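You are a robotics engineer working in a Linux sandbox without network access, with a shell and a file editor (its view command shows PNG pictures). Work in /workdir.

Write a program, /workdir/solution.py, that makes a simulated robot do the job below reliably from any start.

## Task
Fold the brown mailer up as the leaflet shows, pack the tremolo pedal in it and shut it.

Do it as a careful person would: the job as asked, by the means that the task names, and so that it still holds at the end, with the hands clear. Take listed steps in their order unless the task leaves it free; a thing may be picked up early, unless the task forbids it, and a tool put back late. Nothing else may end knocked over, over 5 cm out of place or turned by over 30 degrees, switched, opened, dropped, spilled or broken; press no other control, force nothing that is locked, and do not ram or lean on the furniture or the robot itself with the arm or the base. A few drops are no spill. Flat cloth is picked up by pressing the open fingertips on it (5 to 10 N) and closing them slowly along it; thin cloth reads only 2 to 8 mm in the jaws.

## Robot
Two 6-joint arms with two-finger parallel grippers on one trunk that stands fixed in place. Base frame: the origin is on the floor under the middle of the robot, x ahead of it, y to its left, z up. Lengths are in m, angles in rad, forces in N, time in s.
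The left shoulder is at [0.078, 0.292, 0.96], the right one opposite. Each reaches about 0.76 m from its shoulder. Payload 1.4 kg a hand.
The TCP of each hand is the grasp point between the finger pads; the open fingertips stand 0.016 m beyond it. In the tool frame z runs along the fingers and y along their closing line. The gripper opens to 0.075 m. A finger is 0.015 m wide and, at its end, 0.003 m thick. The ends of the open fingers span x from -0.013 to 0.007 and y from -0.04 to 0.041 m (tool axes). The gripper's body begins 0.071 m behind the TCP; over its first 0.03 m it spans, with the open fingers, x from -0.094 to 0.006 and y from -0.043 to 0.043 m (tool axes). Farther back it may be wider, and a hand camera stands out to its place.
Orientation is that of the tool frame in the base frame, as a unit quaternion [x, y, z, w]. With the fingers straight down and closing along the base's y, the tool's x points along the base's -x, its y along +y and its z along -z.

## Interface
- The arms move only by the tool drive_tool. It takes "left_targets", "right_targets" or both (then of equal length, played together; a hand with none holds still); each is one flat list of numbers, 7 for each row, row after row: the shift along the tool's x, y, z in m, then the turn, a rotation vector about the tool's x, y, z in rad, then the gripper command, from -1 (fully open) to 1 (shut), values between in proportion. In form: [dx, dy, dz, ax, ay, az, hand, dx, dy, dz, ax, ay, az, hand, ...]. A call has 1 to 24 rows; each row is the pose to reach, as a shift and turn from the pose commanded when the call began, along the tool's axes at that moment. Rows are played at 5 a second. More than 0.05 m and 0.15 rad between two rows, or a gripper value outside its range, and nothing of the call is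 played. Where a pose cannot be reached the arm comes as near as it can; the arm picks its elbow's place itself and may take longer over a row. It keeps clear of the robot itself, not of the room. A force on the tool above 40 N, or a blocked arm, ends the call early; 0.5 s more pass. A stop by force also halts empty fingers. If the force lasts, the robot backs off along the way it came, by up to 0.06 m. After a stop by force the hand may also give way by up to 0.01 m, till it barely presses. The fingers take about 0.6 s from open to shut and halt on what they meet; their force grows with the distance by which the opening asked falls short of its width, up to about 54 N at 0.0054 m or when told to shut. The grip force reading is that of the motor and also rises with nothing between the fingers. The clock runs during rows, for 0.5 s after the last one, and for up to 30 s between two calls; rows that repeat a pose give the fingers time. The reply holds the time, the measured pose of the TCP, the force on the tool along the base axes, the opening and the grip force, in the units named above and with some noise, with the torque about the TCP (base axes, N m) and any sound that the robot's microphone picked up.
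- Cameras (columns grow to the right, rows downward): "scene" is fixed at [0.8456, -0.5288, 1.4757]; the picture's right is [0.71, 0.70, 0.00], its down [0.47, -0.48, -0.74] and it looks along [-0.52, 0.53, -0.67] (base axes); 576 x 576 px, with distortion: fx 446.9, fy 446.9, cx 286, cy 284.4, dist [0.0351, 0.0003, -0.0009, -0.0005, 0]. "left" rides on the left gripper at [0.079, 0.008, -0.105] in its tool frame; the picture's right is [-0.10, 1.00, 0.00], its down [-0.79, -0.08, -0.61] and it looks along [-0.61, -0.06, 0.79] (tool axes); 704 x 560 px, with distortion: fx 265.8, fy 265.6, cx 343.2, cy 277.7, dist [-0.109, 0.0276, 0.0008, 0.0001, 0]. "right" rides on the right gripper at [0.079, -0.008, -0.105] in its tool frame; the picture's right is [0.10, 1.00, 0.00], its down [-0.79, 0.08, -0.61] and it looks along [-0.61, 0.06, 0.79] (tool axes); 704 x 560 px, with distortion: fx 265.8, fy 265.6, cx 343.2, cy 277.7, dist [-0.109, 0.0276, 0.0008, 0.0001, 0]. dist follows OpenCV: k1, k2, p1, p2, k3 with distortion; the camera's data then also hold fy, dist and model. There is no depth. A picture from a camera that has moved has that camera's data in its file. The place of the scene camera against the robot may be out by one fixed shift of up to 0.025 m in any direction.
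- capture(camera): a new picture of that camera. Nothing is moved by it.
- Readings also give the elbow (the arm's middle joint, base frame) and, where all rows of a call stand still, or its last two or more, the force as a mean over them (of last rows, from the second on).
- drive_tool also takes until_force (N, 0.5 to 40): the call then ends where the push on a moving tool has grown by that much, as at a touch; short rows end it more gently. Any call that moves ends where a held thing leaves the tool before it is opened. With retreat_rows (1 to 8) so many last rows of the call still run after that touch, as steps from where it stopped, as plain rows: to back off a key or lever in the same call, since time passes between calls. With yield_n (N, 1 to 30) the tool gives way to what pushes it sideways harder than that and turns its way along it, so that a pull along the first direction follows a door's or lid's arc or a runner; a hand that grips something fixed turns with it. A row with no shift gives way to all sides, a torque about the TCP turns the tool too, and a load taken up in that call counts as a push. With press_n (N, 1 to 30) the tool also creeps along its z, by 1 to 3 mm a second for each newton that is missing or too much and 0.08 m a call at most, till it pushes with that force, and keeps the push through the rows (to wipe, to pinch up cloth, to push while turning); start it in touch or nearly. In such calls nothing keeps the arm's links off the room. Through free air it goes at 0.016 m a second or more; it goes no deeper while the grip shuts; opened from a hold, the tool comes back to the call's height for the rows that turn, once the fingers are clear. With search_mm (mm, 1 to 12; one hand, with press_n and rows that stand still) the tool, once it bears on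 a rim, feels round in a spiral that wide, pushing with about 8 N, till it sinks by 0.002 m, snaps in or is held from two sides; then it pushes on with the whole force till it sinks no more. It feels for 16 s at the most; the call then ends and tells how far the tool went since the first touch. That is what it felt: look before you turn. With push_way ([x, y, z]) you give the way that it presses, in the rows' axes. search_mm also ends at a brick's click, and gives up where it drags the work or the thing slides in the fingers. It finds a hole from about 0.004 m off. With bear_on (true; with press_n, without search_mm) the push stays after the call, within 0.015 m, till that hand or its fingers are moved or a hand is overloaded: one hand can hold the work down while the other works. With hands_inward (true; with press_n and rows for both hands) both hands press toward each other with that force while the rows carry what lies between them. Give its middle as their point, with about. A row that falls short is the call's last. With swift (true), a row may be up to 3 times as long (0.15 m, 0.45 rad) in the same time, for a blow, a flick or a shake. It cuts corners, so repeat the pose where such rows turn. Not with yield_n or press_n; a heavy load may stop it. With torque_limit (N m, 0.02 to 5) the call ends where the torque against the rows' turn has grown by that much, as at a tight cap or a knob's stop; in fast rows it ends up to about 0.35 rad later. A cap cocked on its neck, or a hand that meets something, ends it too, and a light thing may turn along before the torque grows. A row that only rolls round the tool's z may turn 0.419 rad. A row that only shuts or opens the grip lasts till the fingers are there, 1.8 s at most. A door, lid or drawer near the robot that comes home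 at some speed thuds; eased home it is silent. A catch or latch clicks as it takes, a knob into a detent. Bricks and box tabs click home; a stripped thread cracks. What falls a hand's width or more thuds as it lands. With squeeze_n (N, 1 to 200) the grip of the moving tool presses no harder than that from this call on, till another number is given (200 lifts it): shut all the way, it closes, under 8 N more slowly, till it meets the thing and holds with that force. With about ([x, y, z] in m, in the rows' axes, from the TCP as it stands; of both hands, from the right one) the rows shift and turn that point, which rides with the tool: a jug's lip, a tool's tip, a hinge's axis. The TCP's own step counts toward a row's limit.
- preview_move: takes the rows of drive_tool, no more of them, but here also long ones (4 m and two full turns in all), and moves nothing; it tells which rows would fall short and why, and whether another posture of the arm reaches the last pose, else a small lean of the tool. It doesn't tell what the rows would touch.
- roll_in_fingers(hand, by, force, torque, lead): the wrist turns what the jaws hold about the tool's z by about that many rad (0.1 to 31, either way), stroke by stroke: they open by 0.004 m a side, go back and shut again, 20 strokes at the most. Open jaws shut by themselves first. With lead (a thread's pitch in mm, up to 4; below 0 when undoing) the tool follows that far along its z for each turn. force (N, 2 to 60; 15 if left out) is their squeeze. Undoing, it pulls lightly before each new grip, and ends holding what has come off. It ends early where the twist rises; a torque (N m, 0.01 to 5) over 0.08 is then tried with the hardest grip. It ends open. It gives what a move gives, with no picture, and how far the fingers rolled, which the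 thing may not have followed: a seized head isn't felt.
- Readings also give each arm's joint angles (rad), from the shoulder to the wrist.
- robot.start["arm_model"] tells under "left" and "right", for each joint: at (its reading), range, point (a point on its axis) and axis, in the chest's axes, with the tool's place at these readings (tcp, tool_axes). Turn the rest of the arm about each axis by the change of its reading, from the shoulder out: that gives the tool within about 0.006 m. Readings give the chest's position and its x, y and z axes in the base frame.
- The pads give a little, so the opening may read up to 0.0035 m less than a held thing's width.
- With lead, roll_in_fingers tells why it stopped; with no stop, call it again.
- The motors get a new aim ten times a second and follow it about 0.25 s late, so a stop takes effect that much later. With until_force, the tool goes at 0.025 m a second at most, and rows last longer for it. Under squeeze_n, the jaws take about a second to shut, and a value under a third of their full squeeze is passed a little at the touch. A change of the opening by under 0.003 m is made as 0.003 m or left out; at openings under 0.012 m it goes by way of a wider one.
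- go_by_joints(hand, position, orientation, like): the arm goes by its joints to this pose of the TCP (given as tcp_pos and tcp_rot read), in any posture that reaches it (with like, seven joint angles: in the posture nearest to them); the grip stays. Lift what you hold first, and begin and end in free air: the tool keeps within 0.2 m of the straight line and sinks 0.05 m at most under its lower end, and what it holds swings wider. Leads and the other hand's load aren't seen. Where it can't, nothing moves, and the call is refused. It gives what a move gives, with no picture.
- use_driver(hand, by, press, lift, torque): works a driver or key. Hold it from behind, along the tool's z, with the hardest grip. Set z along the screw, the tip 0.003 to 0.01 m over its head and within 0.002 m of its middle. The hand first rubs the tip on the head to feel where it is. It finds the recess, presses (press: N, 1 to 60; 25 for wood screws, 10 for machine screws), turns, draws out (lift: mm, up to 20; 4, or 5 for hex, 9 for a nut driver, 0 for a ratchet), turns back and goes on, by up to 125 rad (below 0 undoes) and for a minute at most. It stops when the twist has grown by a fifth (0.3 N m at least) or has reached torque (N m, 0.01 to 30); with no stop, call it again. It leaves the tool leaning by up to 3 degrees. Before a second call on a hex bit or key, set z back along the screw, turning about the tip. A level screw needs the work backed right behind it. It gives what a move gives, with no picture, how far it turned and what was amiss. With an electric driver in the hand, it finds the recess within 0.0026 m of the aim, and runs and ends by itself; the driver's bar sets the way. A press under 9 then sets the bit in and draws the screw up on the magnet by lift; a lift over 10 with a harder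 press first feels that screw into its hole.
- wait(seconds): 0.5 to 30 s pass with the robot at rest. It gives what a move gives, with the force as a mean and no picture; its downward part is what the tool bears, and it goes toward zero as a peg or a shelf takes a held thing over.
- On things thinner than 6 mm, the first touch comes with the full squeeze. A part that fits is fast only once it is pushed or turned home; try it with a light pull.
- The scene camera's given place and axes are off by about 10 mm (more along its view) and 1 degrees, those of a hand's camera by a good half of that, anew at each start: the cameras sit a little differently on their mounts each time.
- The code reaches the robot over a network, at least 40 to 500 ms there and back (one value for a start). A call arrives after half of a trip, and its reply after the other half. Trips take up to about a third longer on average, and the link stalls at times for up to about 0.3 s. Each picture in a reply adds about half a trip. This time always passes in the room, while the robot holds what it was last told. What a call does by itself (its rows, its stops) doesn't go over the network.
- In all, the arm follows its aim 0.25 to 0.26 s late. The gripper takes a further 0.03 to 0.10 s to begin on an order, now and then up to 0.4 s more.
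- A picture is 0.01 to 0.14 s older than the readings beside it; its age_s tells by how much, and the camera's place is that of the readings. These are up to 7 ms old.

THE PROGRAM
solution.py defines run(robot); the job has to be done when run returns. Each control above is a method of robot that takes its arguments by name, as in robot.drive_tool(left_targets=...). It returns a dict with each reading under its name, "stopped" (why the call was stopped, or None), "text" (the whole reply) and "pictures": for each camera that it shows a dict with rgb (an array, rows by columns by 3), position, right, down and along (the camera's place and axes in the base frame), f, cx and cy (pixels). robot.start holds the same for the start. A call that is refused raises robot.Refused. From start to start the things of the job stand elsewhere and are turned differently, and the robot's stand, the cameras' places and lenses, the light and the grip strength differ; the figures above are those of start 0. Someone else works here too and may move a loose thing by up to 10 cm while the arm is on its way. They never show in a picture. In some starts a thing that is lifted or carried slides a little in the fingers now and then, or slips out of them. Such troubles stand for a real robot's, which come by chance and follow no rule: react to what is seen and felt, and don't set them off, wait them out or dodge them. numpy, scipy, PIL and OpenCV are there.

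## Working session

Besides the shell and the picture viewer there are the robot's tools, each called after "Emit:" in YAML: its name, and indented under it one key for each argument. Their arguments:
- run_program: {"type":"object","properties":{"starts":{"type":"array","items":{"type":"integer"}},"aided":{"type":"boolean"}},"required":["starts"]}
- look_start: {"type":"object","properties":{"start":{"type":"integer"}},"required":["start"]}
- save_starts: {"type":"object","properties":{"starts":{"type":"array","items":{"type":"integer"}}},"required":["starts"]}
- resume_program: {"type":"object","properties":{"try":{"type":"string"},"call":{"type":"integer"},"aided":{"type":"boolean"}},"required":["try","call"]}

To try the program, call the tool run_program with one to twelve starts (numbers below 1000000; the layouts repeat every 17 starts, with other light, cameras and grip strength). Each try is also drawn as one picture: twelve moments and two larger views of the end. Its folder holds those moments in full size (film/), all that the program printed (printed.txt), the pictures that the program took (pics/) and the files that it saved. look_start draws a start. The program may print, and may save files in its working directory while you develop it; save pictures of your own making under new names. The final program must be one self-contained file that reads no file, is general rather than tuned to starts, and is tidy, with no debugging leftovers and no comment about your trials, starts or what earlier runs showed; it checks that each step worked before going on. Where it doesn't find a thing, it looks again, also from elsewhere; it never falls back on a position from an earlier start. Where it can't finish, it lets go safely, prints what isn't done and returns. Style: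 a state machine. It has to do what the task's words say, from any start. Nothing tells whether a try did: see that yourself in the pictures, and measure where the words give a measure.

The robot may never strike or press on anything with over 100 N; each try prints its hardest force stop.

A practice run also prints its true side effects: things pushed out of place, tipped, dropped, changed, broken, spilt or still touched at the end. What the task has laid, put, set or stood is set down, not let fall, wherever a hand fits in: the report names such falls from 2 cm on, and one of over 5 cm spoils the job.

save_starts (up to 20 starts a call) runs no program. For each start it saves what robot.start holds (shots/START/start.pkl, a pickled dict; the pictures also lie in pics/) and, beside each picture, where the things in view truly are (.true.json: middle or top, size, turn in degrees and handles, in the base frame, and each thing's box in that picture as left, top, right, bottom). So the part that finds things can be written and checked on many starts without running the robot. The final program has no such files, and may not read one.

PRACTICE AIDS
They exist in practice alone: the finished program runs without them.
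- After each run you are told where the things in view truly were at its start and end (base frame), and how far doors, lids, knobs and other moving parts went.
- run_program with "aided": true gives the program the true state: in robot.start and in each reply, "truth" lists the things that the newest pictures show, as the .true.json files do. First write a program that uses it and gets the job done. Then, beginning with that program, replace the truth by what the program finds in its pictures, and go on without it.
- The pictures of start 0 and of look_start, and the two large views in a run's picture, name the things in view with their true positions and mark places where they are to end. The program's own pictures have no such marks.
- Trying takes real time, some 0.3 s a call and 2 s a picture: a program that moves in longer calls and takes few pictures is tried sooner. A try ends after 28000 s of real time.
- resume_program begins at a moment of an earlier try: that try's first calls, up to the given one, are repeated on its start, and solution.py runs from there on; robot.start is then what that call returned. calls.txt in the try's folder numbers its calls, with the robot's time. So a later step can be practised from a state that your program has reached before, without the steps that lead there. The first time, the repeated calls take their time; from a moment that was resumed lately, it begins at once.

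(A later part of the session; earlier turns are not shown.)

View /workdir/runs/102_start134/film.png

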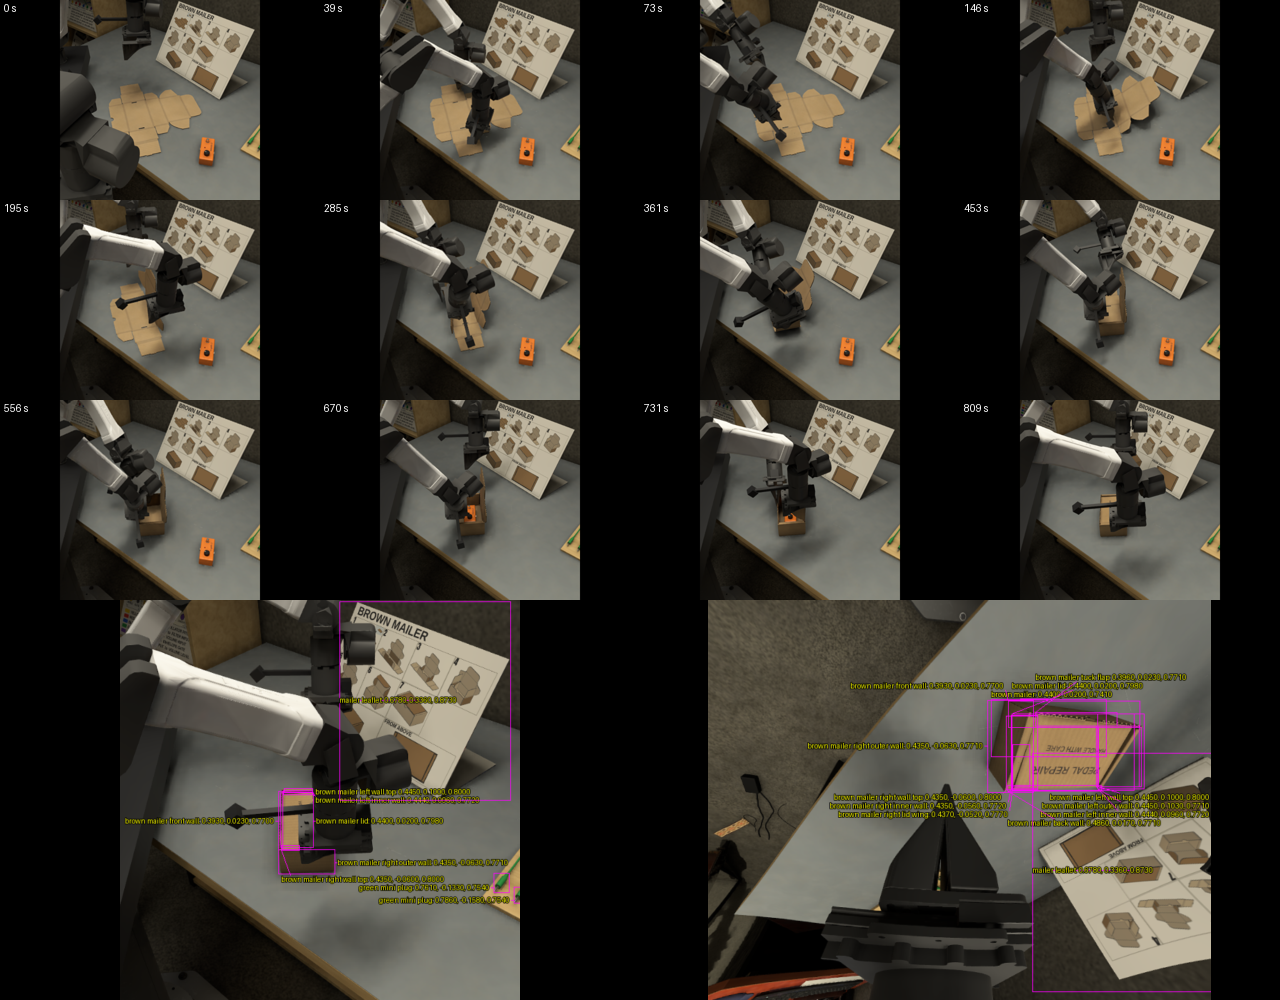

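View /workdir/runs/102_start139/film.png

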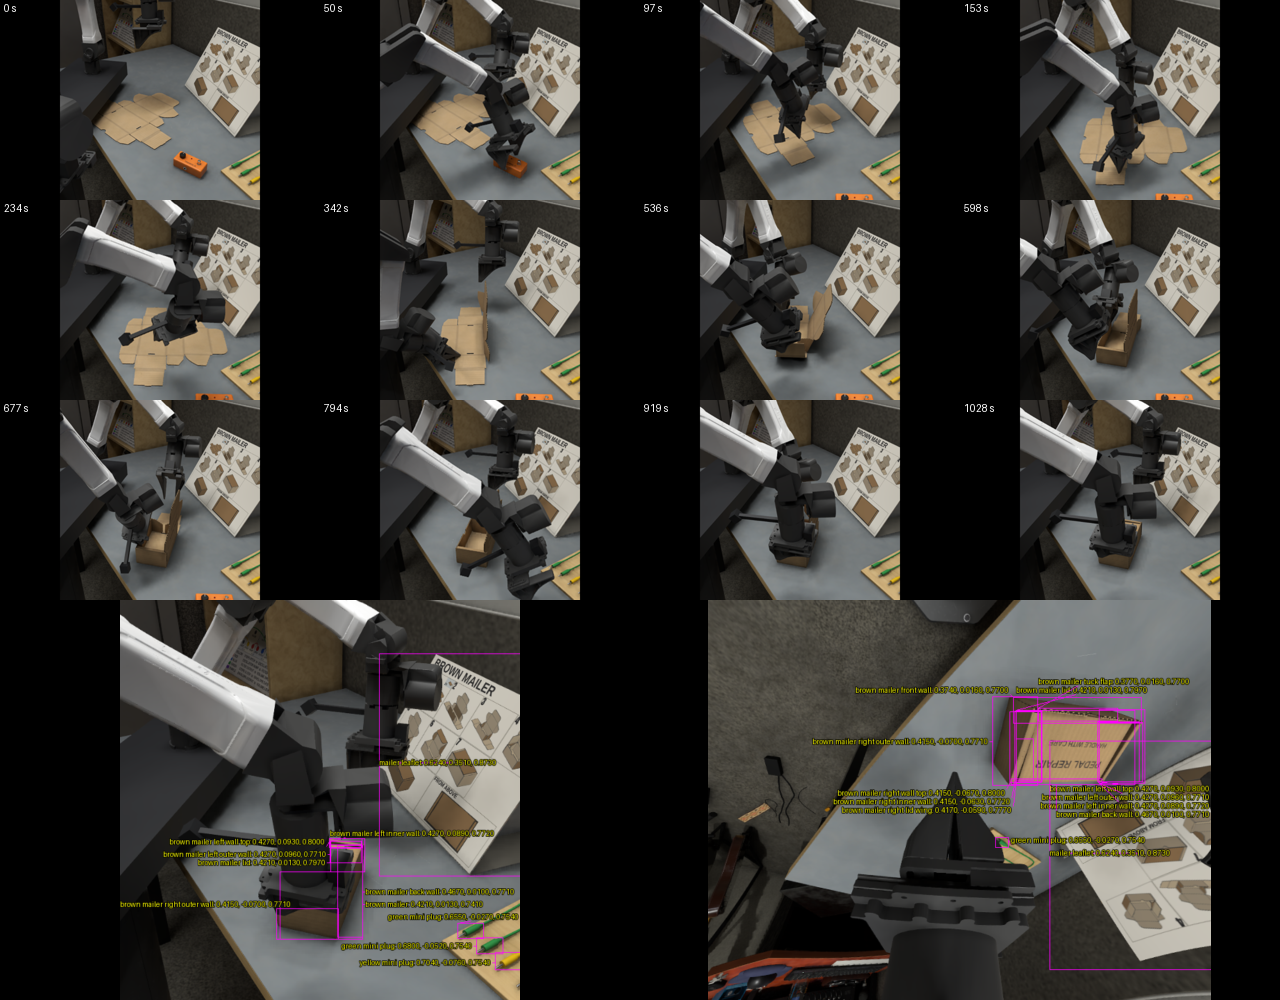

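View /workdir/runs/102_start133/film.png

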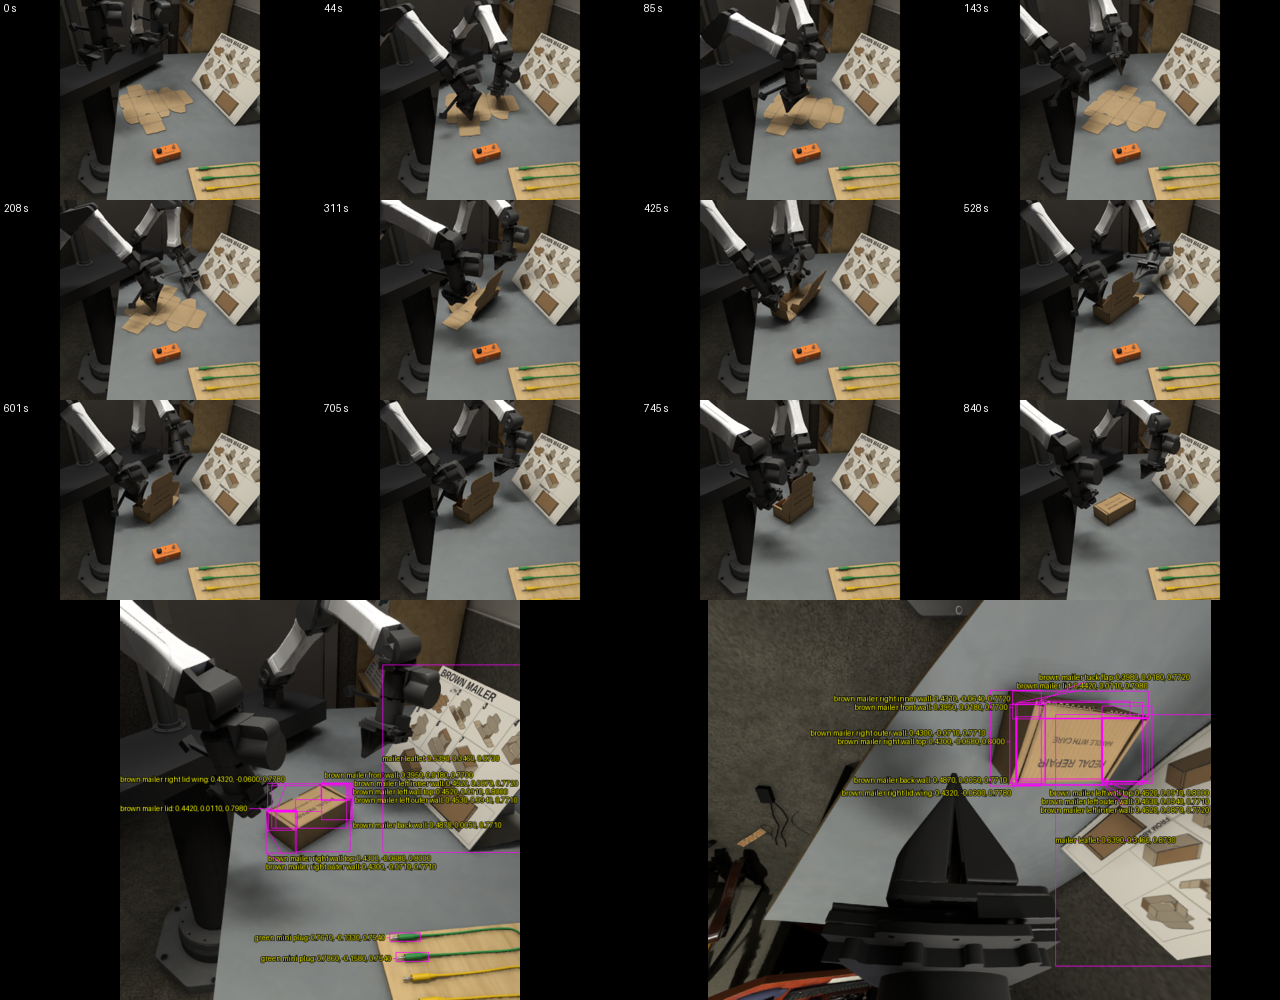

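```bash
cd /workdir; sed -n '/^def pack_pedal/,/^def [a-z_]*(/p' solution.py | head -90; grep -n "not in the hand" solution.py; ls runs/102_start139/pics | tail -60 | grep png; grep -n "" runs/102_start139/calls.txt | sed -n 300,345p | cut -c1-170
```

```text
915:            raise Hitch("the pedal is not in the hand")
311_scene.png
334_left.png
335_right.png
337_right.png
340_right.png
342_right.png
354_left.png
355_right.png
357_right.png
360_right.png
362_right.png
373_right.png
375_left.png
376_right.png
380_left.png
381_scene.png
386_left.png
387_scene.png
391_left.png
392_right.png
396_right.png
397_scene.png
402_right.png
403_scene.png
406_right.png
407_scene.png
431_left.png
432_right.png
435_left.png
436_right.png
300:300 799.4 s drive_tool
301:301 801.0 s drive_tool
302:302 802.2 s drive_tool
303:303 805.8 s drive_tool
304:304 807.0 s drive_tool
305:305 809.1 s drive_tool
306:306 811.5 s drive_tool
307:307 813.8 s drive_tool
308:308 814.3 s capture
309:309 815.4 s capture
310:310 820.0 s drive_tool
311:311 820.5 s capture
312:312 822.9 s drive_tool
313:313 826.8 s drive_tool
314:314 827.3 s capture
315:315 833.3 s drive_tool
316:316 833.9 s capture
317:317 836.5 s drive_tool
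318:318 839.7 s drive_tool
319:319 842.0 s drive_tool
320:320 843.4 s drive_tool
321:321 846.7 s drive_tool
322:322 850.7 s drive_tool
323:323 854.2 s drive_tool
324:324 858.3 s drive_tool
325:325 860.0 s drive_tool
326:326 860.5 s capture
327:327 862.9 s drive_tool
328:328 863.4 s capture
329:329 864.4 s capture
330:330 867.3 s drive_tool
331:331 870.0 s drive_tool
332:332 873.1 s drive_tool
333:333 873.6 s capture
334:334 874.4 s capture
335:335 880.4 s drive_tool
336:336 885.4 s drive_tool
337:337 891.5 s drive_tool
338:338 894.3 s drive_tool
339:339 894.8 s capture
340:340 895.6 s capture
341:341 899.7 s drive_tool
342:342 901.5 s drive_tool
343:343 905.7 s drive_tool
344:344 906.2 s capture
345:345 907.0 s capture
```

```bash
cd /workdir; cat > /tmp/mont.py <<'E'
import glob, os, numpy as np, cv2, json
S=[131,106,132,133,134,135,136,137,138,139,140,141]
rows=[]
def orange(im):
    h=cv2.cvtColor(im,cv2.COLOR_BGR2HSV)
    return ((h[...,0]>3)&(h[...,0]<16)&(h[...,1]>190)&(h[...,2]>90)).sum()
for s in S:
    fs=sorted(glob.glob(f'runs/102_start{s}/pics/*.png'), key=lambda f:int(os.path.basename(f).split('_')[0]))
    print(s,[ (os.path.basename(f)[:-4],int(orange(cv2.imread(f)))) for f in fs[-14:]])
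E
python /tmp/mont.py
```

```text
131 [('428_left', 589), ('429_scene', 83), ('433_left', 617), ('434_right', 1277), ('438_right', 1464), ('439_scene', 79), ('444_right', 1525), ('445_scene', 100), ('448_right', 1411), ('449_scene', 82), ('473_left', 59), ('474_right', 106), ('477_left', 0), ('478_right', 0)]
106 [('380_left', 2440), ('381_scene', 69), ('385_left', 2464), ('386_right', 2892), ('390_right', 2826), ('391_scene', 0), ('396_right', 2731), ('397_scene', 3), ('400_right', 2736), ('401_scene', 0), ('425_left', 235), ('426_right', 530), ('429_left', 35), ('430_right', 0)]
132 [('326_left', 2860), ('327_scene', 817), ('331_left', 2839), ('332_right', 3073), ('336_right', 3241), ('337_scene', 338), ('342_right', 2869), ('343_scene', 309), ('346_right', 2835), ('347_scene', 311), ('368_left', 197), ('369_right', 741), ('372_left', 9), ('373_right', 0)]
133 [('346_left', 1519), ('347_scene', 0), ('351_left', 2568), ('352_right', 2947), ('356_right', 3025), ('357_scene', 0), ('362_right', 2124), ('363_scene', 49), ('366_right', 2254), ('367_scene', 40), ('391_left', 115), ('392_right', 371), ('395_left', 3), ('396_right', 0)]
134 [('322_left', 2998), ('323_scene', 695), ('327_left', 3123), ('328_right', 3689), ('332_right', 3633), ('333_scene', 352), ('338_right', 3775), ('339_scene', 290), ('342_right', 3793), ('343_scene', 298), ('367_left', 214), ('368_right', 817), ('371_left', 6), ('372_right', 0)]
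135 [('354_left', 1710), ('355_scene', 321), ('359_left', 1548), ('360_right', 2172), ('364_right', 2365), ('365_scene', 0), ('370_right', 2490), ('371_scene', 59), ('374_right', 2523), ('375_scene', 56), ('400_left', 304), ('401_right', 1153), ('404_left', 17), ('405_right', 0)]
136 [('323_left', 2498), ('324_scene', 98), ('328_left', 2893), ('329_right', 3897), ('333_right', 3747), ('334_scene', 0), ('339_right', 4120), ('340_scene', 4), ('343_right', 4342), ('344_scene', 1), ('365_left', 248), ('366_right', 1124), ('369_left', 23), ('370_right', 0)]
137 [('365_left', 2182), ('366_scene', 391), ('370_left', 2681), ('371_right', 2540), ('375_right', 2516), ('376_scene', 0), ('381_right', 1814), ('382_scene', 126), ('385_right', 1882), ('386_scene', 140), ('410_left', 129), ('411_right', 484), ('414_left', 0), ('415_right', 0)]
138 [('395_left', 2699), ('396_scene', 1609), ('400_left', 2666), ('401_right', 1905), ('405_right', 2022), ('406_scene', 193), ('411_right', 1202), ('412_scene', 451), ('415_right', 1107), ('416_scene', 480), ('437_left', 109), ('438_right', 205), ('441_left', 29), ('442_right', 0)]
139 [('386_left', 1251), ('387_scene', 1115), ('391_left', 2258), ('392_right', 2581), ('396_right', 2509), ('397_scene', 0), ('402_right', 1886), ('403_scene', 337), ('406_right', 1882), ('407_scene', 360), ('431_left', 242), ('432_right', 611), ('435_left', 6), ('436_right', 0)]
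140 [('349_left', 2989), ('350_scene', 570), ('354_left', 2936), ('355_right', 4244), ('359_right', 4174), ('360_scene', 86), ('365_right', 4806), ('366_scene', 207), ('369_right', 4870), ('370_scene', 225), ('394_left', 294), ('395_right', 1056), ('398_left', 7), ('399_right', 0)]
141 [('350_left', 2570), ('351_scene', 25), ('355_left', 2647), ('356_right', 1954), ('360_right', 2253), ('361_scene', 63), ('366_right', 1201), ('367_scene', 64), ('370_right', 1266), ('371_scene', 92), ('395_left', 85), ('396_right', 92), ('399_left', 17), ('400_right', 0)]
```

```bash
cd /workdir; cat > /tmp/mont.py <<'E'
import glob, os, numpy as np, cv2, json
S=[131,106,132,133,134,135,136,137,138,139,140,141]
def tile(f,label,size=(320,255)):
    im=cv2.resize(cv2.imread(f),size,interpolation=cv2.INTER_AREA)
    cv2.putText(im,label,(4,16),0,0.55,(0,255,255),2); return im
a=[];b=[]
for s in S:
    fs=sorted(glob.glob(f'runs/102_start{s}/pics/*.png'), key=lambda f:int(os.path.basename(f).split('_')[0]))
    a.append(tile(fs[-11],f"{s} {os.path.basename(fs[-11])}"))
    b.append(tile(fs[-2],f"{s} {os.path.basename(fs[-2])}"))
g=lambda t:np.vstack([np.hstack(t[i:i+4]) for i in range(0,12,4)])
cv2.imwrite('tmp/packed_102.png',g(a)); cv2.imwrite('tmp/shut_102.png',g(b))
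c=[tile(f'runs/102_start139/pics/{n}.png','139 '+n) for n in ['335_right','337_right','340_right','342_right','355_right','357_right','360_right','362_right']]
cv2.imwrite('tmp/p139.png',np.vstack([np.hstack(c[:4]),np.hstack(c[4:])]))
E
python /tmp/mont.py; sed -n 880,975p solution.py
```

```text
        """The pedal's frame, either way round, with the hand's lean along it and across it that suits the arm best."""
        def merit(grasp):
            frame, along, across = grasp
            R = tilt(along, across, 90)
            room = min(self.arms[RIGHT].room_at(frame @ pose(GRIP + height * slant(R), R)) for height in (0, 70))
            return min(room, 12) - 0.4 * abs(across) - 0.05 * abs(along - 32) - 3 * (along not in PACKING_LEANS)

        return max(((state_pose(self.pedal) @ pose(R=rz(flip)), along, across) for flip in (0, 180)
                    for along in (*PACKING_LEANS, 48, 0) for across in (0, -10, 10, -18, 18)), key=merit)

    def take_pedal(self):
        """Pick the pedal up by its long sides; tells whether it is held in a way that suits the box."""
        self.side = RIGHT
        for _ in range(4):
            self.box, along, across = self.choose_grasp()
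            R, seen = tilt(along, across, 90), state_pose(self.pedal)
            self.move([Way(GRIP + 70 * slant(R), R, 72)], settle=1)
            if not self.spot_pedal():
                raise Hitch("the pedal is no longer where it was seen")
            if near(seen, state_pose(self.pedal), 12, 12):
                break
        else:
            raise Hitch("the pedal does not lie still")
        self.box = state_pose(self.pedal) @ inverse(seen) @ self.box
        self.move([Way(GRIP + 45 * slant(R), R)])
        self.move([Way(GRIP)], step=6, until_force=15)
        self.move([Way(width=0), Way(), Way()])
        self.taken_from = self.box, along
        self.carry([Way(GRIP + [0, 0, 18], force=[0, 0, 1.5])], step=10)
        return along in PACKING_LEANS and not across

    def carry(self, ways, **options):
        self.move(ways, carrying=True, **options)
        if not 38 < self.work.opening < 49:
            self.taken_from = None
            raise Hitch("the pedal is not in the hand")

    def put_pedal(self, frame, along):
        self.box, R = frame, tilt(along, 0, 90)
        self.carry([Way(GRIP + [0, 0, 18], R)], step=18)
        self.carry([Way(GRIP, force=[0, 0, -1])], step=6, settle=1)
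        self.taken_from, self.pedal = None, pose_state(frame)
        self.move([Way(width=68, force=[0, 0, 0]), Way(), Way(), Way(GRIP + 70 * slant(R))], step=15)

    def park_pedal(self, picture):
        """Set the held pedal on bare table beside the work, with its length toward the right shoulder."""
        footprint = [(x, y, 0) for x in range(-45, 46, 10) for y in range(-60, 61, 10)]

        def cost(frame):
            pixels = picture.project(apply(frame, footprint))
            taken = (picture.sample(MAILER, pixels) > -0.5) & (picture.sample(PEDAL, pixels) < 0)
            return 600 * taken.mean() + np.hypot(frame[0, 3] - 620, frame[1, 3] + 175)

        frame = min((flat_pose(x, y, -78) for x in (610, 620, 630) for y in range(-205, -124, 10)), key=cost)
        self.put_pedal(frame, max(self.taken_from[1], 32))

    def slide_blank(self):
        """Press on the flat blank with both hands, and slide it toward the place where it is folded."""
        start = self.box
        shift, turn = (FLAT_PLACE - start)[:2, 3], heading(inverse(start) @ FLAT_PLACE)
        part = 1 if abs(turn) < 45 else 0.5
        count = int(part * (np.linalg.norm(shift) + 3 * abs(turn)) / 25) + 2
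        path = [flat_pose(*(start[:2, 3] + t * shift), heading(start) + t * turn) for t in np.linspace(0, part, count)]

        def options(side):
            """Tracks of points to press on, with the hand's lean and the room that the arm has."""
            for u, v in ((25, 115), (30, 162), (25, 50), (75, 100), (150, 50)):
                track = np.array([apply(inverse(TABLE) @ frame, [u, side * v, CARD]) for frame in path])
                x, y, _ = track.T
                space = min(x.min() - 220, 520 - x.max(), 800 - (x + y).max()) / 3
                for R in (tilt(-side * 8, 0, -side * 70), tilt(-side * 22, -12, -side * 90)):
                    yield track, R, min(space, *(self.arms[side].room_at(TABLE @ pose(p, R))
                                                 for p in (track[0] + [0, 0, 70], track[count // 2], track[-1])))

        def merit(pair):
            (right, _, right_room), (left, _, left_room) = pair
            return (min(right_room, 20) + min(left_room, 20) + min((left - right)[:, 1].min() - 180, 0) / 3
                    + np.linalg.norm(left[0] - right[0]) / 100)

        tracks, leans, _ = zip(*max(product(options(RIGHT), options(LEFT)), key=merit))
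        self.box, self.side, self.mailer = TABLE, RIGHT, {**self.mailer, **pose_state(path[-1])}
        arms, lengths = (self.work, self.hold), [np.linalg.norm(track[-1] - track[0]) + 1 for track in tracks]
        # The hand with the shorter way presses less, or the blank would pivot about it.
        presses = [np.array([0, 0, -5 - 7 * length / max(lengths)]) for length in lengths]
        self.move(*[[Way(track[0] + [0, 0, 45], R, 0)] for track, R in zip(tracks, leans)])
        self.move(*[[Way(track[0] + [0, 0, 6]), Way(track[0], force=[0, 0, -6])] for track in tracks], step=15, settle=1)
        tracks = [track - [0, 0, arm.lag()[2]] for track, arm in zip(tracks, arms)]
        drags = [2 * (track[1] - track[0]) / max(np.linalg.norm(track[1] - track[0]), 4) for track in tracks]
        for k in (0, 0, *range(1, count), -1, -1):
            self.move(*[[Way(track[k], force=press + drag * bool(k))] for track, press, drag in zip(tracks, presses, drags)],
                      step=12, settle=1)
            tracks = [track + [0, 0, 1.5 * (arm.felt[2] > 6 - press[2]) - 2 * (arm.felt[2] < -0.55 * press[2])]
                      for track, press, arm in zip(tracks, presses, arms)]
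            drags = [np.clip(drag + 0.2 * arm.lag(), [-6, -6, 0], [6, 6, 0]) for drag, arm in zip(drags, arms)]
        self.move(*[[Way(force=0.7 * press), Way(force=[0, 0, 0]), Way(track[-1] + [0, 0, 70])]
                    for track, press in zip(tracks, presses)], step=15)
```

View /workdir/tmp/packed_102.png

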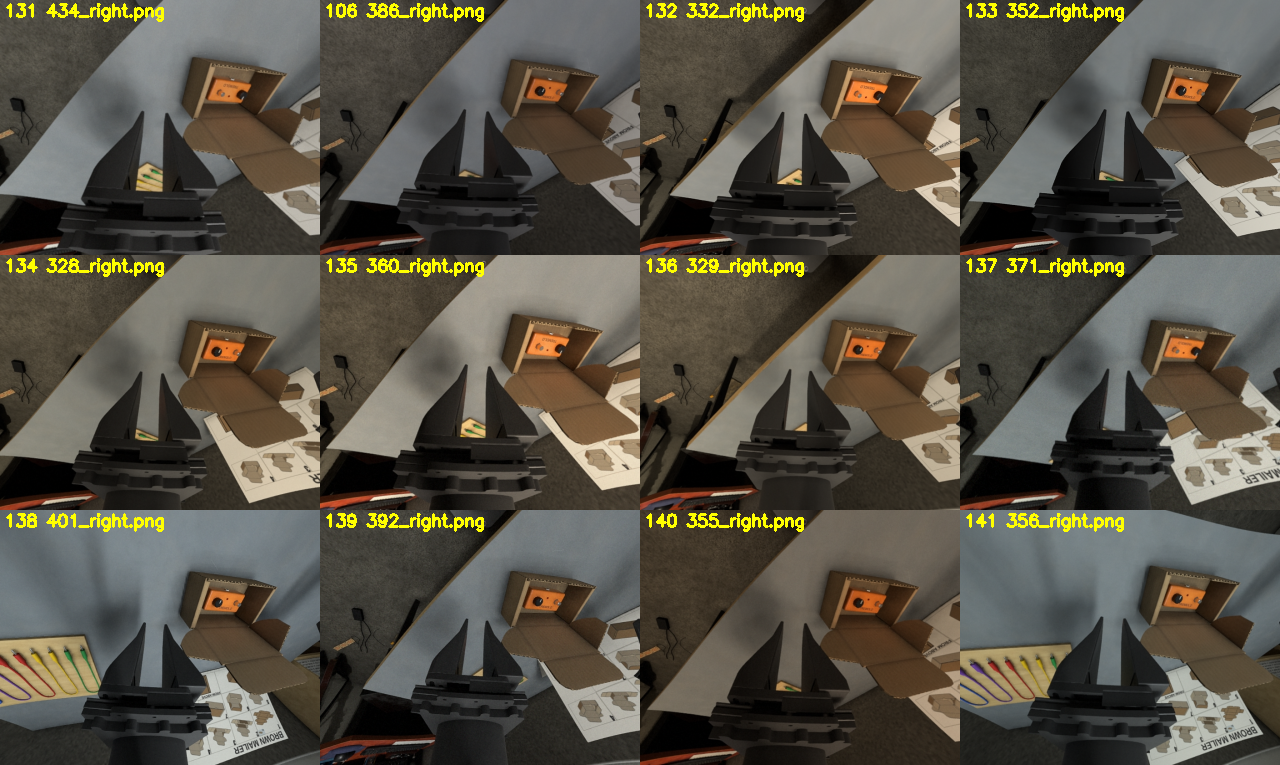

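View /workdir/tmp/shut_102.png

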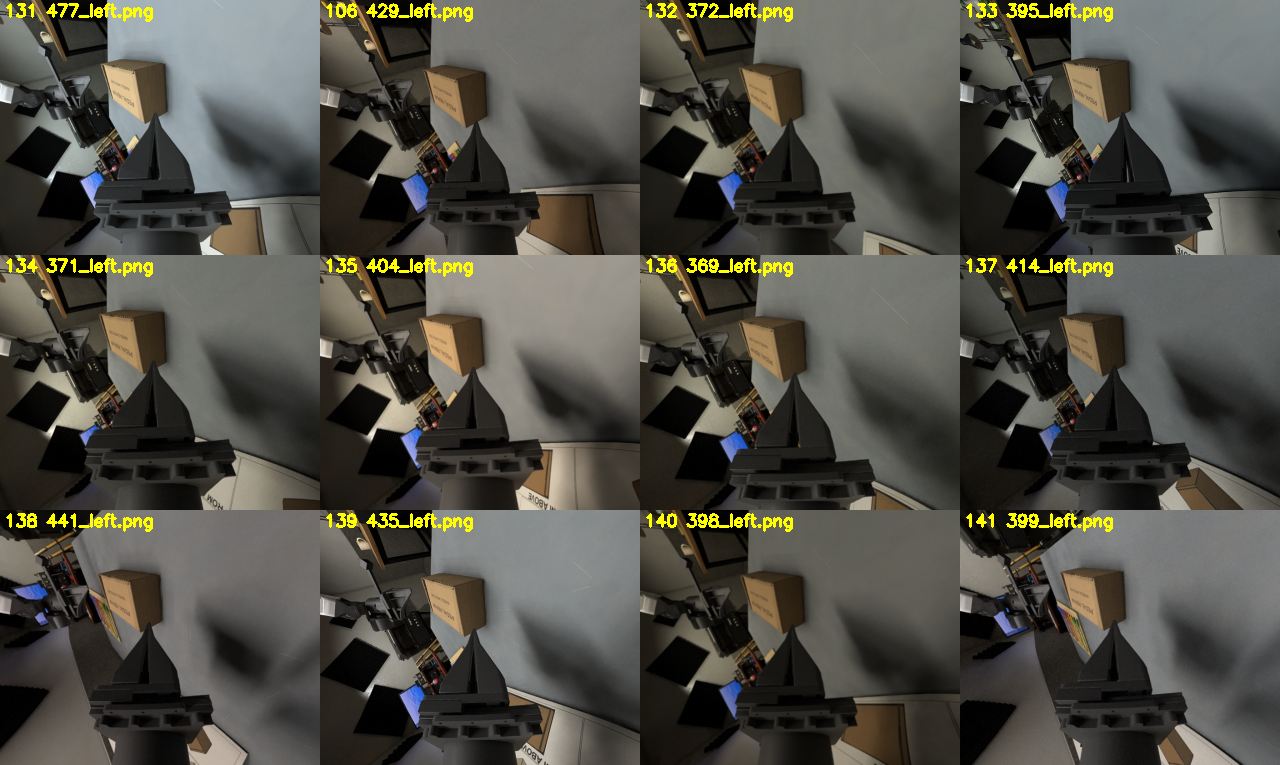

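View /workdir/tmp/p139.png

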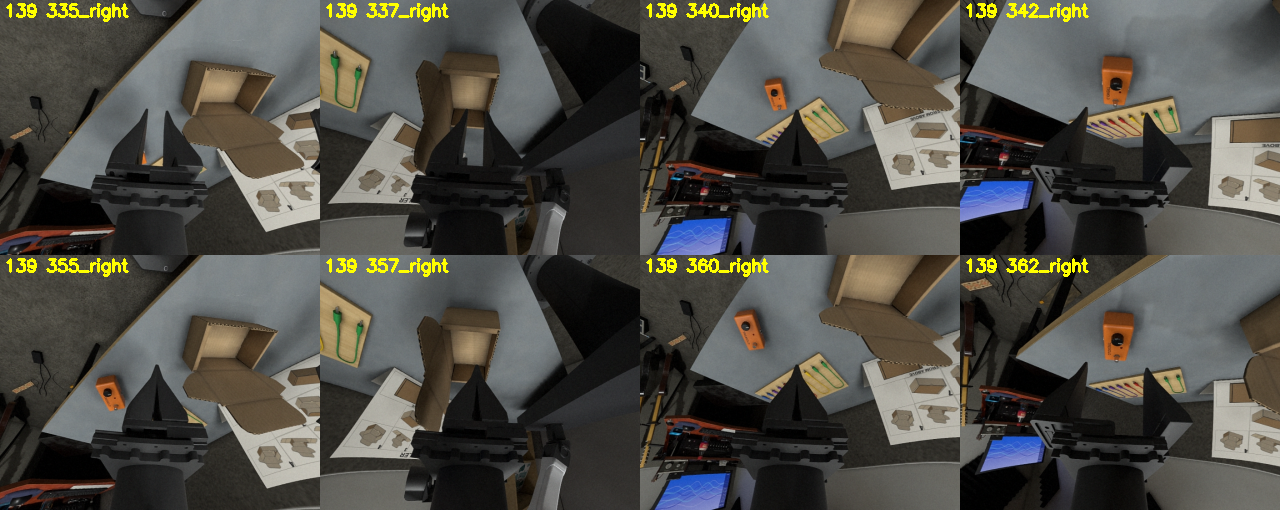

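```bash
cd /workdir; for s in 106 138; do echo == $s; grep -n -i -v "drive_tool$\|capture$" runs/102_start$s/calls.txt | head; done; grep -n "def .*ears" solution.py; sed -n '/    def fold_ears/,/^    def [a-z_]*(self/p' solution.py | head -60; grep -n -i "trial\|debug\|start [0-9]\|run [0-9]\|truth\|open(\|imwrite\|pickle\|TODO\|earlier" solution.py; python -m pyflakes solution.py 2>&1 | head; grep -n "^import\|^from\|print(" solution.py
```

```text
== 106
124:124 231.4 s wait
155:155 323.3 s go_by_joints
156:156 324.1 s go_by_joints
224:224 474.9 s go_by_joints
225:225 475.7 s go_by_joints
250:250 539.0 s go_by_joints
251:251 539.9 s go_by_joints
306:306 668.3 s go_by_joints
307:307 669.1 s go_by_joints
381:381 833.5 s go_by_joints
== 138
149:149 289.3 s wait
175:175 374.7 s wait
264:264 585.0 s go_by_joints
265:265 585.8 s go_by_joints
317:317 716.3 s go_by_joints
318:318 717.1 s go_by_joints
395:395 890.5 s wait
1214:    def set_ears(self):
1448:    def ears(self):
554:                    trial = {**state, key: state[key] + sign * scale * step}
555:                    score = merit(trial)
558:                    state, best = trial, score
632:        trial, places = unpack(x)
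633:        points, _, across = thing.rim(trial)
639:        trial, places = unpack(x)
640:        matches = [match_edges(picture, place, thing, thing.rim(trial), reach) for picture, place in zip(pictures, places)]
python3.13: No module named pyflakes
10:import re
11:from collections import Counter
12:from contextlib import suppress
13:from dataclasses import dataclass
14:from itertools import product
16:import cv2
17:import numpy as np
18:from scipy.ndimage import map_coordinates
19:from scipy.optimize import least_squares
20:from scipy.spatial.transform import Rotation
1638:            print(f"{state}: {hitch}")
1641:                print("Not done:", ", ".join(steps_from(state)))
1644:    print("The mailer is folded, packed and shut.")
```

```bash
cd /workdir; sed -n '1,40p' solution.py; echo ...; grep -n "^class \|^def " solution.py; sed -n '/^class Job/,$p' solution.py
```

```text
"""Fold the mailer as its leaflet shows, pack the pedal in it and shut it.

A state machine (STATES, at the end) takes the leaflet's steps in their order. The mailer is tracked by laying a model
of its panels on the pictures, and the same fit calibrates arms and cameras on the flat blank. The arms are soft, so a
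push is made by commanding the pose that strains the joints by that force.

Lengths are in mm, angles in degrees, forces in N. The mailer's frame lies on the table under the middle of its base,
with u toward the lid and v to the left.
"""
import re
from collections import Counter
from contextlib import suppress
from dataclasses import dataclass
from itertools import product

import cv2
import numpy as np
from scipy.ndimage import map_coordinates
from scipy.optimize import least_squares
from scipy.spatial.transform import Rotation

LEFT, RIGHT = 1, -1
NAME = {LEFT: "left", RIGHT: "right"}
TABLE_Z = 740.0


class Hitch(Exception):
    """A step did not work, and may be tried again."""


# ---------------------------------------------------------------- poses

def rotation(vector):
    return cv2.Rodrigues(np.asarray(vector, float))[0]


def rotation_vector(R):
    return Rotation.from_matrix(R).as_rotvec()


...
27:class Hitch(Exception):
33:def rotation(vector):
37:def rotation_vector(R):
41:def rx(degrees):
45:def ry(degrees):
49:def rz(degrees):
53:def pose(p=(0, 0, 0), R=np.eye(3)):
59:def inverse(T):
63:def apply(T, points):
67:def flat_pose(x, y, degrees):
72:def heading(T):
76:def nearest_rotation(R):
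91:class Panel:
98:def make_panels():
133:def panel_poses(angles):
156:class Row:
164:class Arm:
278:def tilt(out=0, back=0, yaw=0, turn=0):
284:class Way:
294:class Body:
399:def first_call(steps):
419:def numbers(arm, rows):
431:class Picture:
469:def camera_place(data):
476:class Thing:
513:def state_pose(state):
517:def pose_state(T):
521:def block(size):
536:def merit_of(pictures, thing, sample):
547:def climb(merit, state, spread):
562:def sweep(pictures, thing, state, reach, turns):
577:def match_edges(picture, place, thing, rim, reach):
606:def nudged(place, change):
611:class Sighting:
622:def fit(pictures, thing, state, spread):
667:def gap(A, B):
673:def near(A, B, distance, turn):
677:def best_of(sightings):
681:class Eyes(Body):
855:def slant(R):
860:def in_the_way(pedal):
866:class Handling(Eyes):
984:def on_wall(end, angle, v, radius=45.0, off=3.0):
991:def square_to_wall(end, angle, push, along=0.0):
997:def under_lid(angle, push=2.8, v=-56, radius=84, along=0):
1004:def beside_lid(angle):
1008:def on_tuck(lid, slope, width=None, radius=28, v=-40):
1015:def straddle(lid, lean, tuck, push, along, depth=28.0):
1024:def require(condition, complaint):
1029:class Folding(Handling):
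1375:class Job(Folding):
1625:def steps_from(state):
1629:def run(robot):
class Job(Folding):
    """One method for each state. It does its step, checks the outcome, and raises Hitch if that is wrong."""

    def survey(self):
        self.calibrate(VIEWS[0:1] + VIEWS[3:6:2] + VIEWS[8:], 3)

    def full_survey(self):
        self.calibrate(VIEWS, 3)

    def clear_pedal(self):
        picture = self.find_pedal()
        if in_the_way(self.pedal):
            self.take_pedal()
            self.park_pedal(picture)
            self.find_pedal()
            require(not in_the_way(self.pedal), "the pedal still lies in the way")

    def place_blank(self):
        self.look()
        for slides in range(11):
            if near(self.box, FLAT_PLACE, 6 + slides, 2 + 0.3 * slides):
                return
            self.slide_blank()
            self.rest()
            self.look()
        raise Hitch("the blank would not slide into place")

    def measure(self):
        self.calibrate(VIEWS, 6)
        require(near(self.box, FLAT_PLACE, 20, 6), "the blank is not in its place")

    def open_way(self):
        wing = "wing", self.side
        if self.mailer["back"] < 15:
            require(near(self.box, FLAT_PLACE, 20, 6), "the blank is not in its place")
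        if self.mailer[wing] < 15 and self.mailer["back"] < 15:
            self.expected = {wing: 27}
            self.lift_wing()
            self.look()
            require(self.mailer[wing] > 15, "the wing did not come up")

    def back_wall(self):
        if self.mailer["back"] < 22:
            self.expected = {"back": 32, ("wing", self.side): 28}
            self.start_back()
            self.look()
            require(self.mailer["back"] >= 22, "the lid did not come up")
        for _ in range(3):
            if self.mailer["back"] < 68:
                self.expected = {"back": 88, ("back ear", LEFT): -15, ("back ear", RIGHT): -15}
                self.raise_back()
                self.look()
        self.move(hold=[Way(force=[0, 0, 0]), Way([-30, 110, 60])])
        self.rest()
        self.look()
        require(self.mailer["back"] >= 62, "the back wall did not stay up")

    def start_front_wall(self):
        if self.mailer["front"] < 17:
            self.expected = {"front": 54, "back": min(self.mailer["back"], 74)}
            self.lift_front()
            self.rest()
            self.look()
            require(self.mailer["front"] >= 17, "the front wall did not come up")

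    def front_wall(self):
        if self.mailer["front"] < 74:
            self.expected = {"front": 85, ("front ear", LEFT): -12, ("front ear", RIGHT): -12}
            self.raise_front()
            self.take_view((-30, -160, 110), tilt(40, 0, 90))
            self.look()
            require(self.mailer["front"] >= 74, "the front wall did not stay up")

    def ears(self):
        self.hold_front()
        if self.mailer["wing", self.side] > 12:
            self.expected = {("wing", self.side): -4}
            self.flatten_wing()
            self.look()
        ears = dict.fromkeys((("front ear", self.side), ("back ear", self.side)), 91)
        self.expected = {**ears, "back": self.mailer["back"] - 8 * (not self.locked)}
        self.fold_ear(-1)
        self.fold_ear(1)
        self.set_ears()
        self.look()
        require(min(self.mailer[ear] for ear in ears) > 10, "an ear still sticks out")
        self.mailer.update(ears)

    def side_up(self):
        outer, top, inner = ((key, self.side) for key in ("outer", "top", "inner"))
        if self.mailer[outer] + self.mailer[top] < 30:
            self.hold_front(22)
            self.expected = {outer: 35, top: 36, inner: 18}
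            self.raise_side()
            self.look()
            require(self.mailer[outer] + self.mailer[top] >= 30, "the side did not come up")

    def side_locked(self):
        outer, top, inner = ((key, self.side) for key in ("outer", "top", "inner"))
        self.hold_front()
        stands = self.mailer[outer] > 80 and self.mailer[top] + self.mailer[inner] > 160
        if self.mailer["back"] < 84 and not stands:
            self.expected = {"back": 88}
            self.square_back()
            self.look()
        self.expected, self.clicked = {outer: 90, top: 85, inner: 95}, False
        if stands:
            self.move([Way([-20, -150, 110], tilt(0, -32), 30), Way([-20, -80, 85]), Way([-3, -80, 30])], step=15)
        else:
            self.roll_side()
        self.seat_side()
        require(self.clicked or stands, "the side did not click home")
        locked = {**self.expected, "front": 90, "back": 89, ("front ear", self.side): 90, ("back ear", self.side): 90}
        self.mailer.update(locked)
        self.locked.update(locked)
        self.expected = {}

    def change_hands(self):
        self.look()
        self.hold_front()
        self.release_front()
        self.move([Way([-20, -170, 115], tilt(38, 0, 90))], [Way([-30, 165, 110])], settle=1)
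        self.reset_commands()
        self.look()

    def free_box(self):
        self.release_front()
        self.rest()
        self.look()

    def pack_pedal(self):
        if not self.pedal_in_box():
            picture = self.find_pedal()
            if not self.take_pedal():
                self.park_pedal(picture)
                require(self.take_pedal(), "the pedal cannot be taken in a way that suits the box")
            self.lower_pedal()
            require(self.pedal_in_box(), "the pedal is not in the box")
        self.packed = True
        self.look()

    def wing(self):
        self.hold_front()
        self.expected = {("wing", self.side): 90}
        followed = self.fold_wing()
        self.look()
        require(followed and self.mailer["wing", self.side] > 70, "the wing did not stay in")

    def place_box(self):
        if not self.lid_down():
            self.hold_front(place=LID_PLACE, distance=7, turn=4)

    def lid_up(self):
        if self.mailer["lid"] > 7 and not self.lid_down():
            self.hold_side()
            self.expected = {"lid": 0, "tuck": 50}
            self.raise_lid()
            self.let_go(40)
            self.look()
            require(self.mailer["lid"] < 12, "the lid does not stay up")

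    def tuck(self):
        if self.mailer["tuck"] < 25:
            self.expected = {"tuck": 40}
            self.bend_tuck()
            self.mailer["tuck"] = 40

    def lid(self):
        if self.lid_down():
            self.expected = {"lid": 90, "tuck": 90}
            self.press_lid()
        else:
            self.expected = {"lid": 90, "tuck": 90}
            self.fold_tuck()
            self.close_lid()
        self.rest()
        self.look()
        require(self.lid_down() and not self.lid_ajar(), "the lid did not stay shut")
        self.rest()

    def lid_down(self):
        """Whether the lid is most of the way down, with its tuck flap inside the front wall."""
        return self.mailer["lid"] > 62 and self.mailer["lid"] + self.mailer["tuck"] > 157

    def withdraw(self):
        """Set down what is held, and draw both hands out of the mailer."""
        held, self.taken_from = self.taken_from, None
        if held and self.arms[RIGHT].opening > 38:
            self.side = RIGHT
            self.put_pedal(*held)
        self.box = self.station()
        for self.side in sorted((LEFT, RIGHT), key=lambda side: self.arms[side].row.force[2], reverse=True):
            for along_fingers in (True, False):
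                with suppress(Hitch):
                    self.draw_out(along_fingers)
                    break
        self.rest()

    def draw_out(self, along_fingers):
        """Let go with the working hand, back it off along its fingers or else upward, and take it to the side."""
        T = self.to_box(self.work.row.goal)
        way = -T[:3, 2] if along_fingers else np.array([0, -0.4, 1])
        u, v, z = T[:3, 3] + np.clip(90 - T[2, 3], 0, 60) * way
        self.move([Way(force=[0, 0, 0])], squeeze_n=200)
        width = max(self.work.row.width, (self.work.opening + 19) * (1 < self.work.opening < 36))
        aside = [np.clip(u, -60 if along_fingers else 0, 100), min(v, -175), max(z, 115)]
        self.move([Way(width=width), Way(), Way([u, v, z]), Way(aside, None if along_fingers else tilt(12))], step=15)

    def recover(self):
        """Get the hands clear and see how the mailer stands; tells whether that worked."""
        for _ in range(3):
            with suppress(Hitch, self.robot.Refused):
                self.withdraw()
                if self.calibrated:
                    self.look_around()
                return True
        return False


# Each state: the side that works in it, its method, the state that follows it, and the one after a hitch.
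STATES = {
    "survey": (RIGHT, "survey", "clear pedal", "full survey"),
    "full survey": (RIGHT, "full_survey", "clear pedal", "full survey"),
    "clear pedal": (RIGHT, "clear_pedal", "place blank", "clear pedal"),
    "place blank": (RIGHT, "place_blank", "measure", "place blank"),
    "measure": (RIGHT, "measure", "open way", "place blank"),
    "open way": (LEFT, "open_way", "back wall", "place blank"),
    "back wall": (LEFT, "back_wall", "start front wall", "open way"),
    "start front wall": (RIGHT, "start_front_wall", "front wall", "start front wall"),
    "front wall": (RIGHT, "front_wall", "right ears", "start front wall"),
    "right ears": (RIGHT, "ears", "right side up", "right ears"),
    "right side up": (RIGHT, "side_up", "right side locked", "right side up"),
    "right side locked": (RIGHT, "side_locked", "change hands", "right side up"),
    "change hands": (RIGHT, "change_hands", "left ears", "change hands"),
    "left ears": (LEFT, "ears", "left side up", "left ears"),
    "left side up": (LEFT, "side_up", "left side locked", "left side up"),
    "left side locked": (LEFT, "side_locked", "free box", "left side up"),
    "free box": (LEFT, "free_box", "pack pedal", "free box"),
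    "pack pedal": (RIGHT, "pack_pedal", "left wing", "pack pedal"),
    "left wing": (LEFT, "wing", "free box again", "left wing"),
    "free box again": (LEFT, "free_box", "right wing", "free box again"),
    "right wing": (RIGHT, "wing", "place box", "right wing"),
    "lid up": (RIGHT, "lid_up", "place box", "lid up"),
    "place box": (RIGHT, "place_box", "tuck", "place box"),
    "tuck": (RIGHT, "tuck", "lid", "place box"),
    "lid": (RIGHT, "lid", None, "lid up"),
}
TRIES = 5


def steps_from(state):
    return [state, *steps_from(STATES[state][2])] if state else []


def run(robot):
    job, state, hitches = Job(robot), "survey", Counter()
    while state:
        job.side, method, following, again = STATES[state]
        job.failures = hitches[state]
        try:
            getattr(job, method)()
            state = following
        except (Hitch, robot.Refused) as hitch:
            print(f"{state}: {hitch}")
            hitches[state] += 1
            if not job.recover() or hitches[state] == TRIES:
                print("Not done:", ", ".join(steps_from(state)))
                return
            state = again
    print("The mailer is folded, packed and shut.")
```

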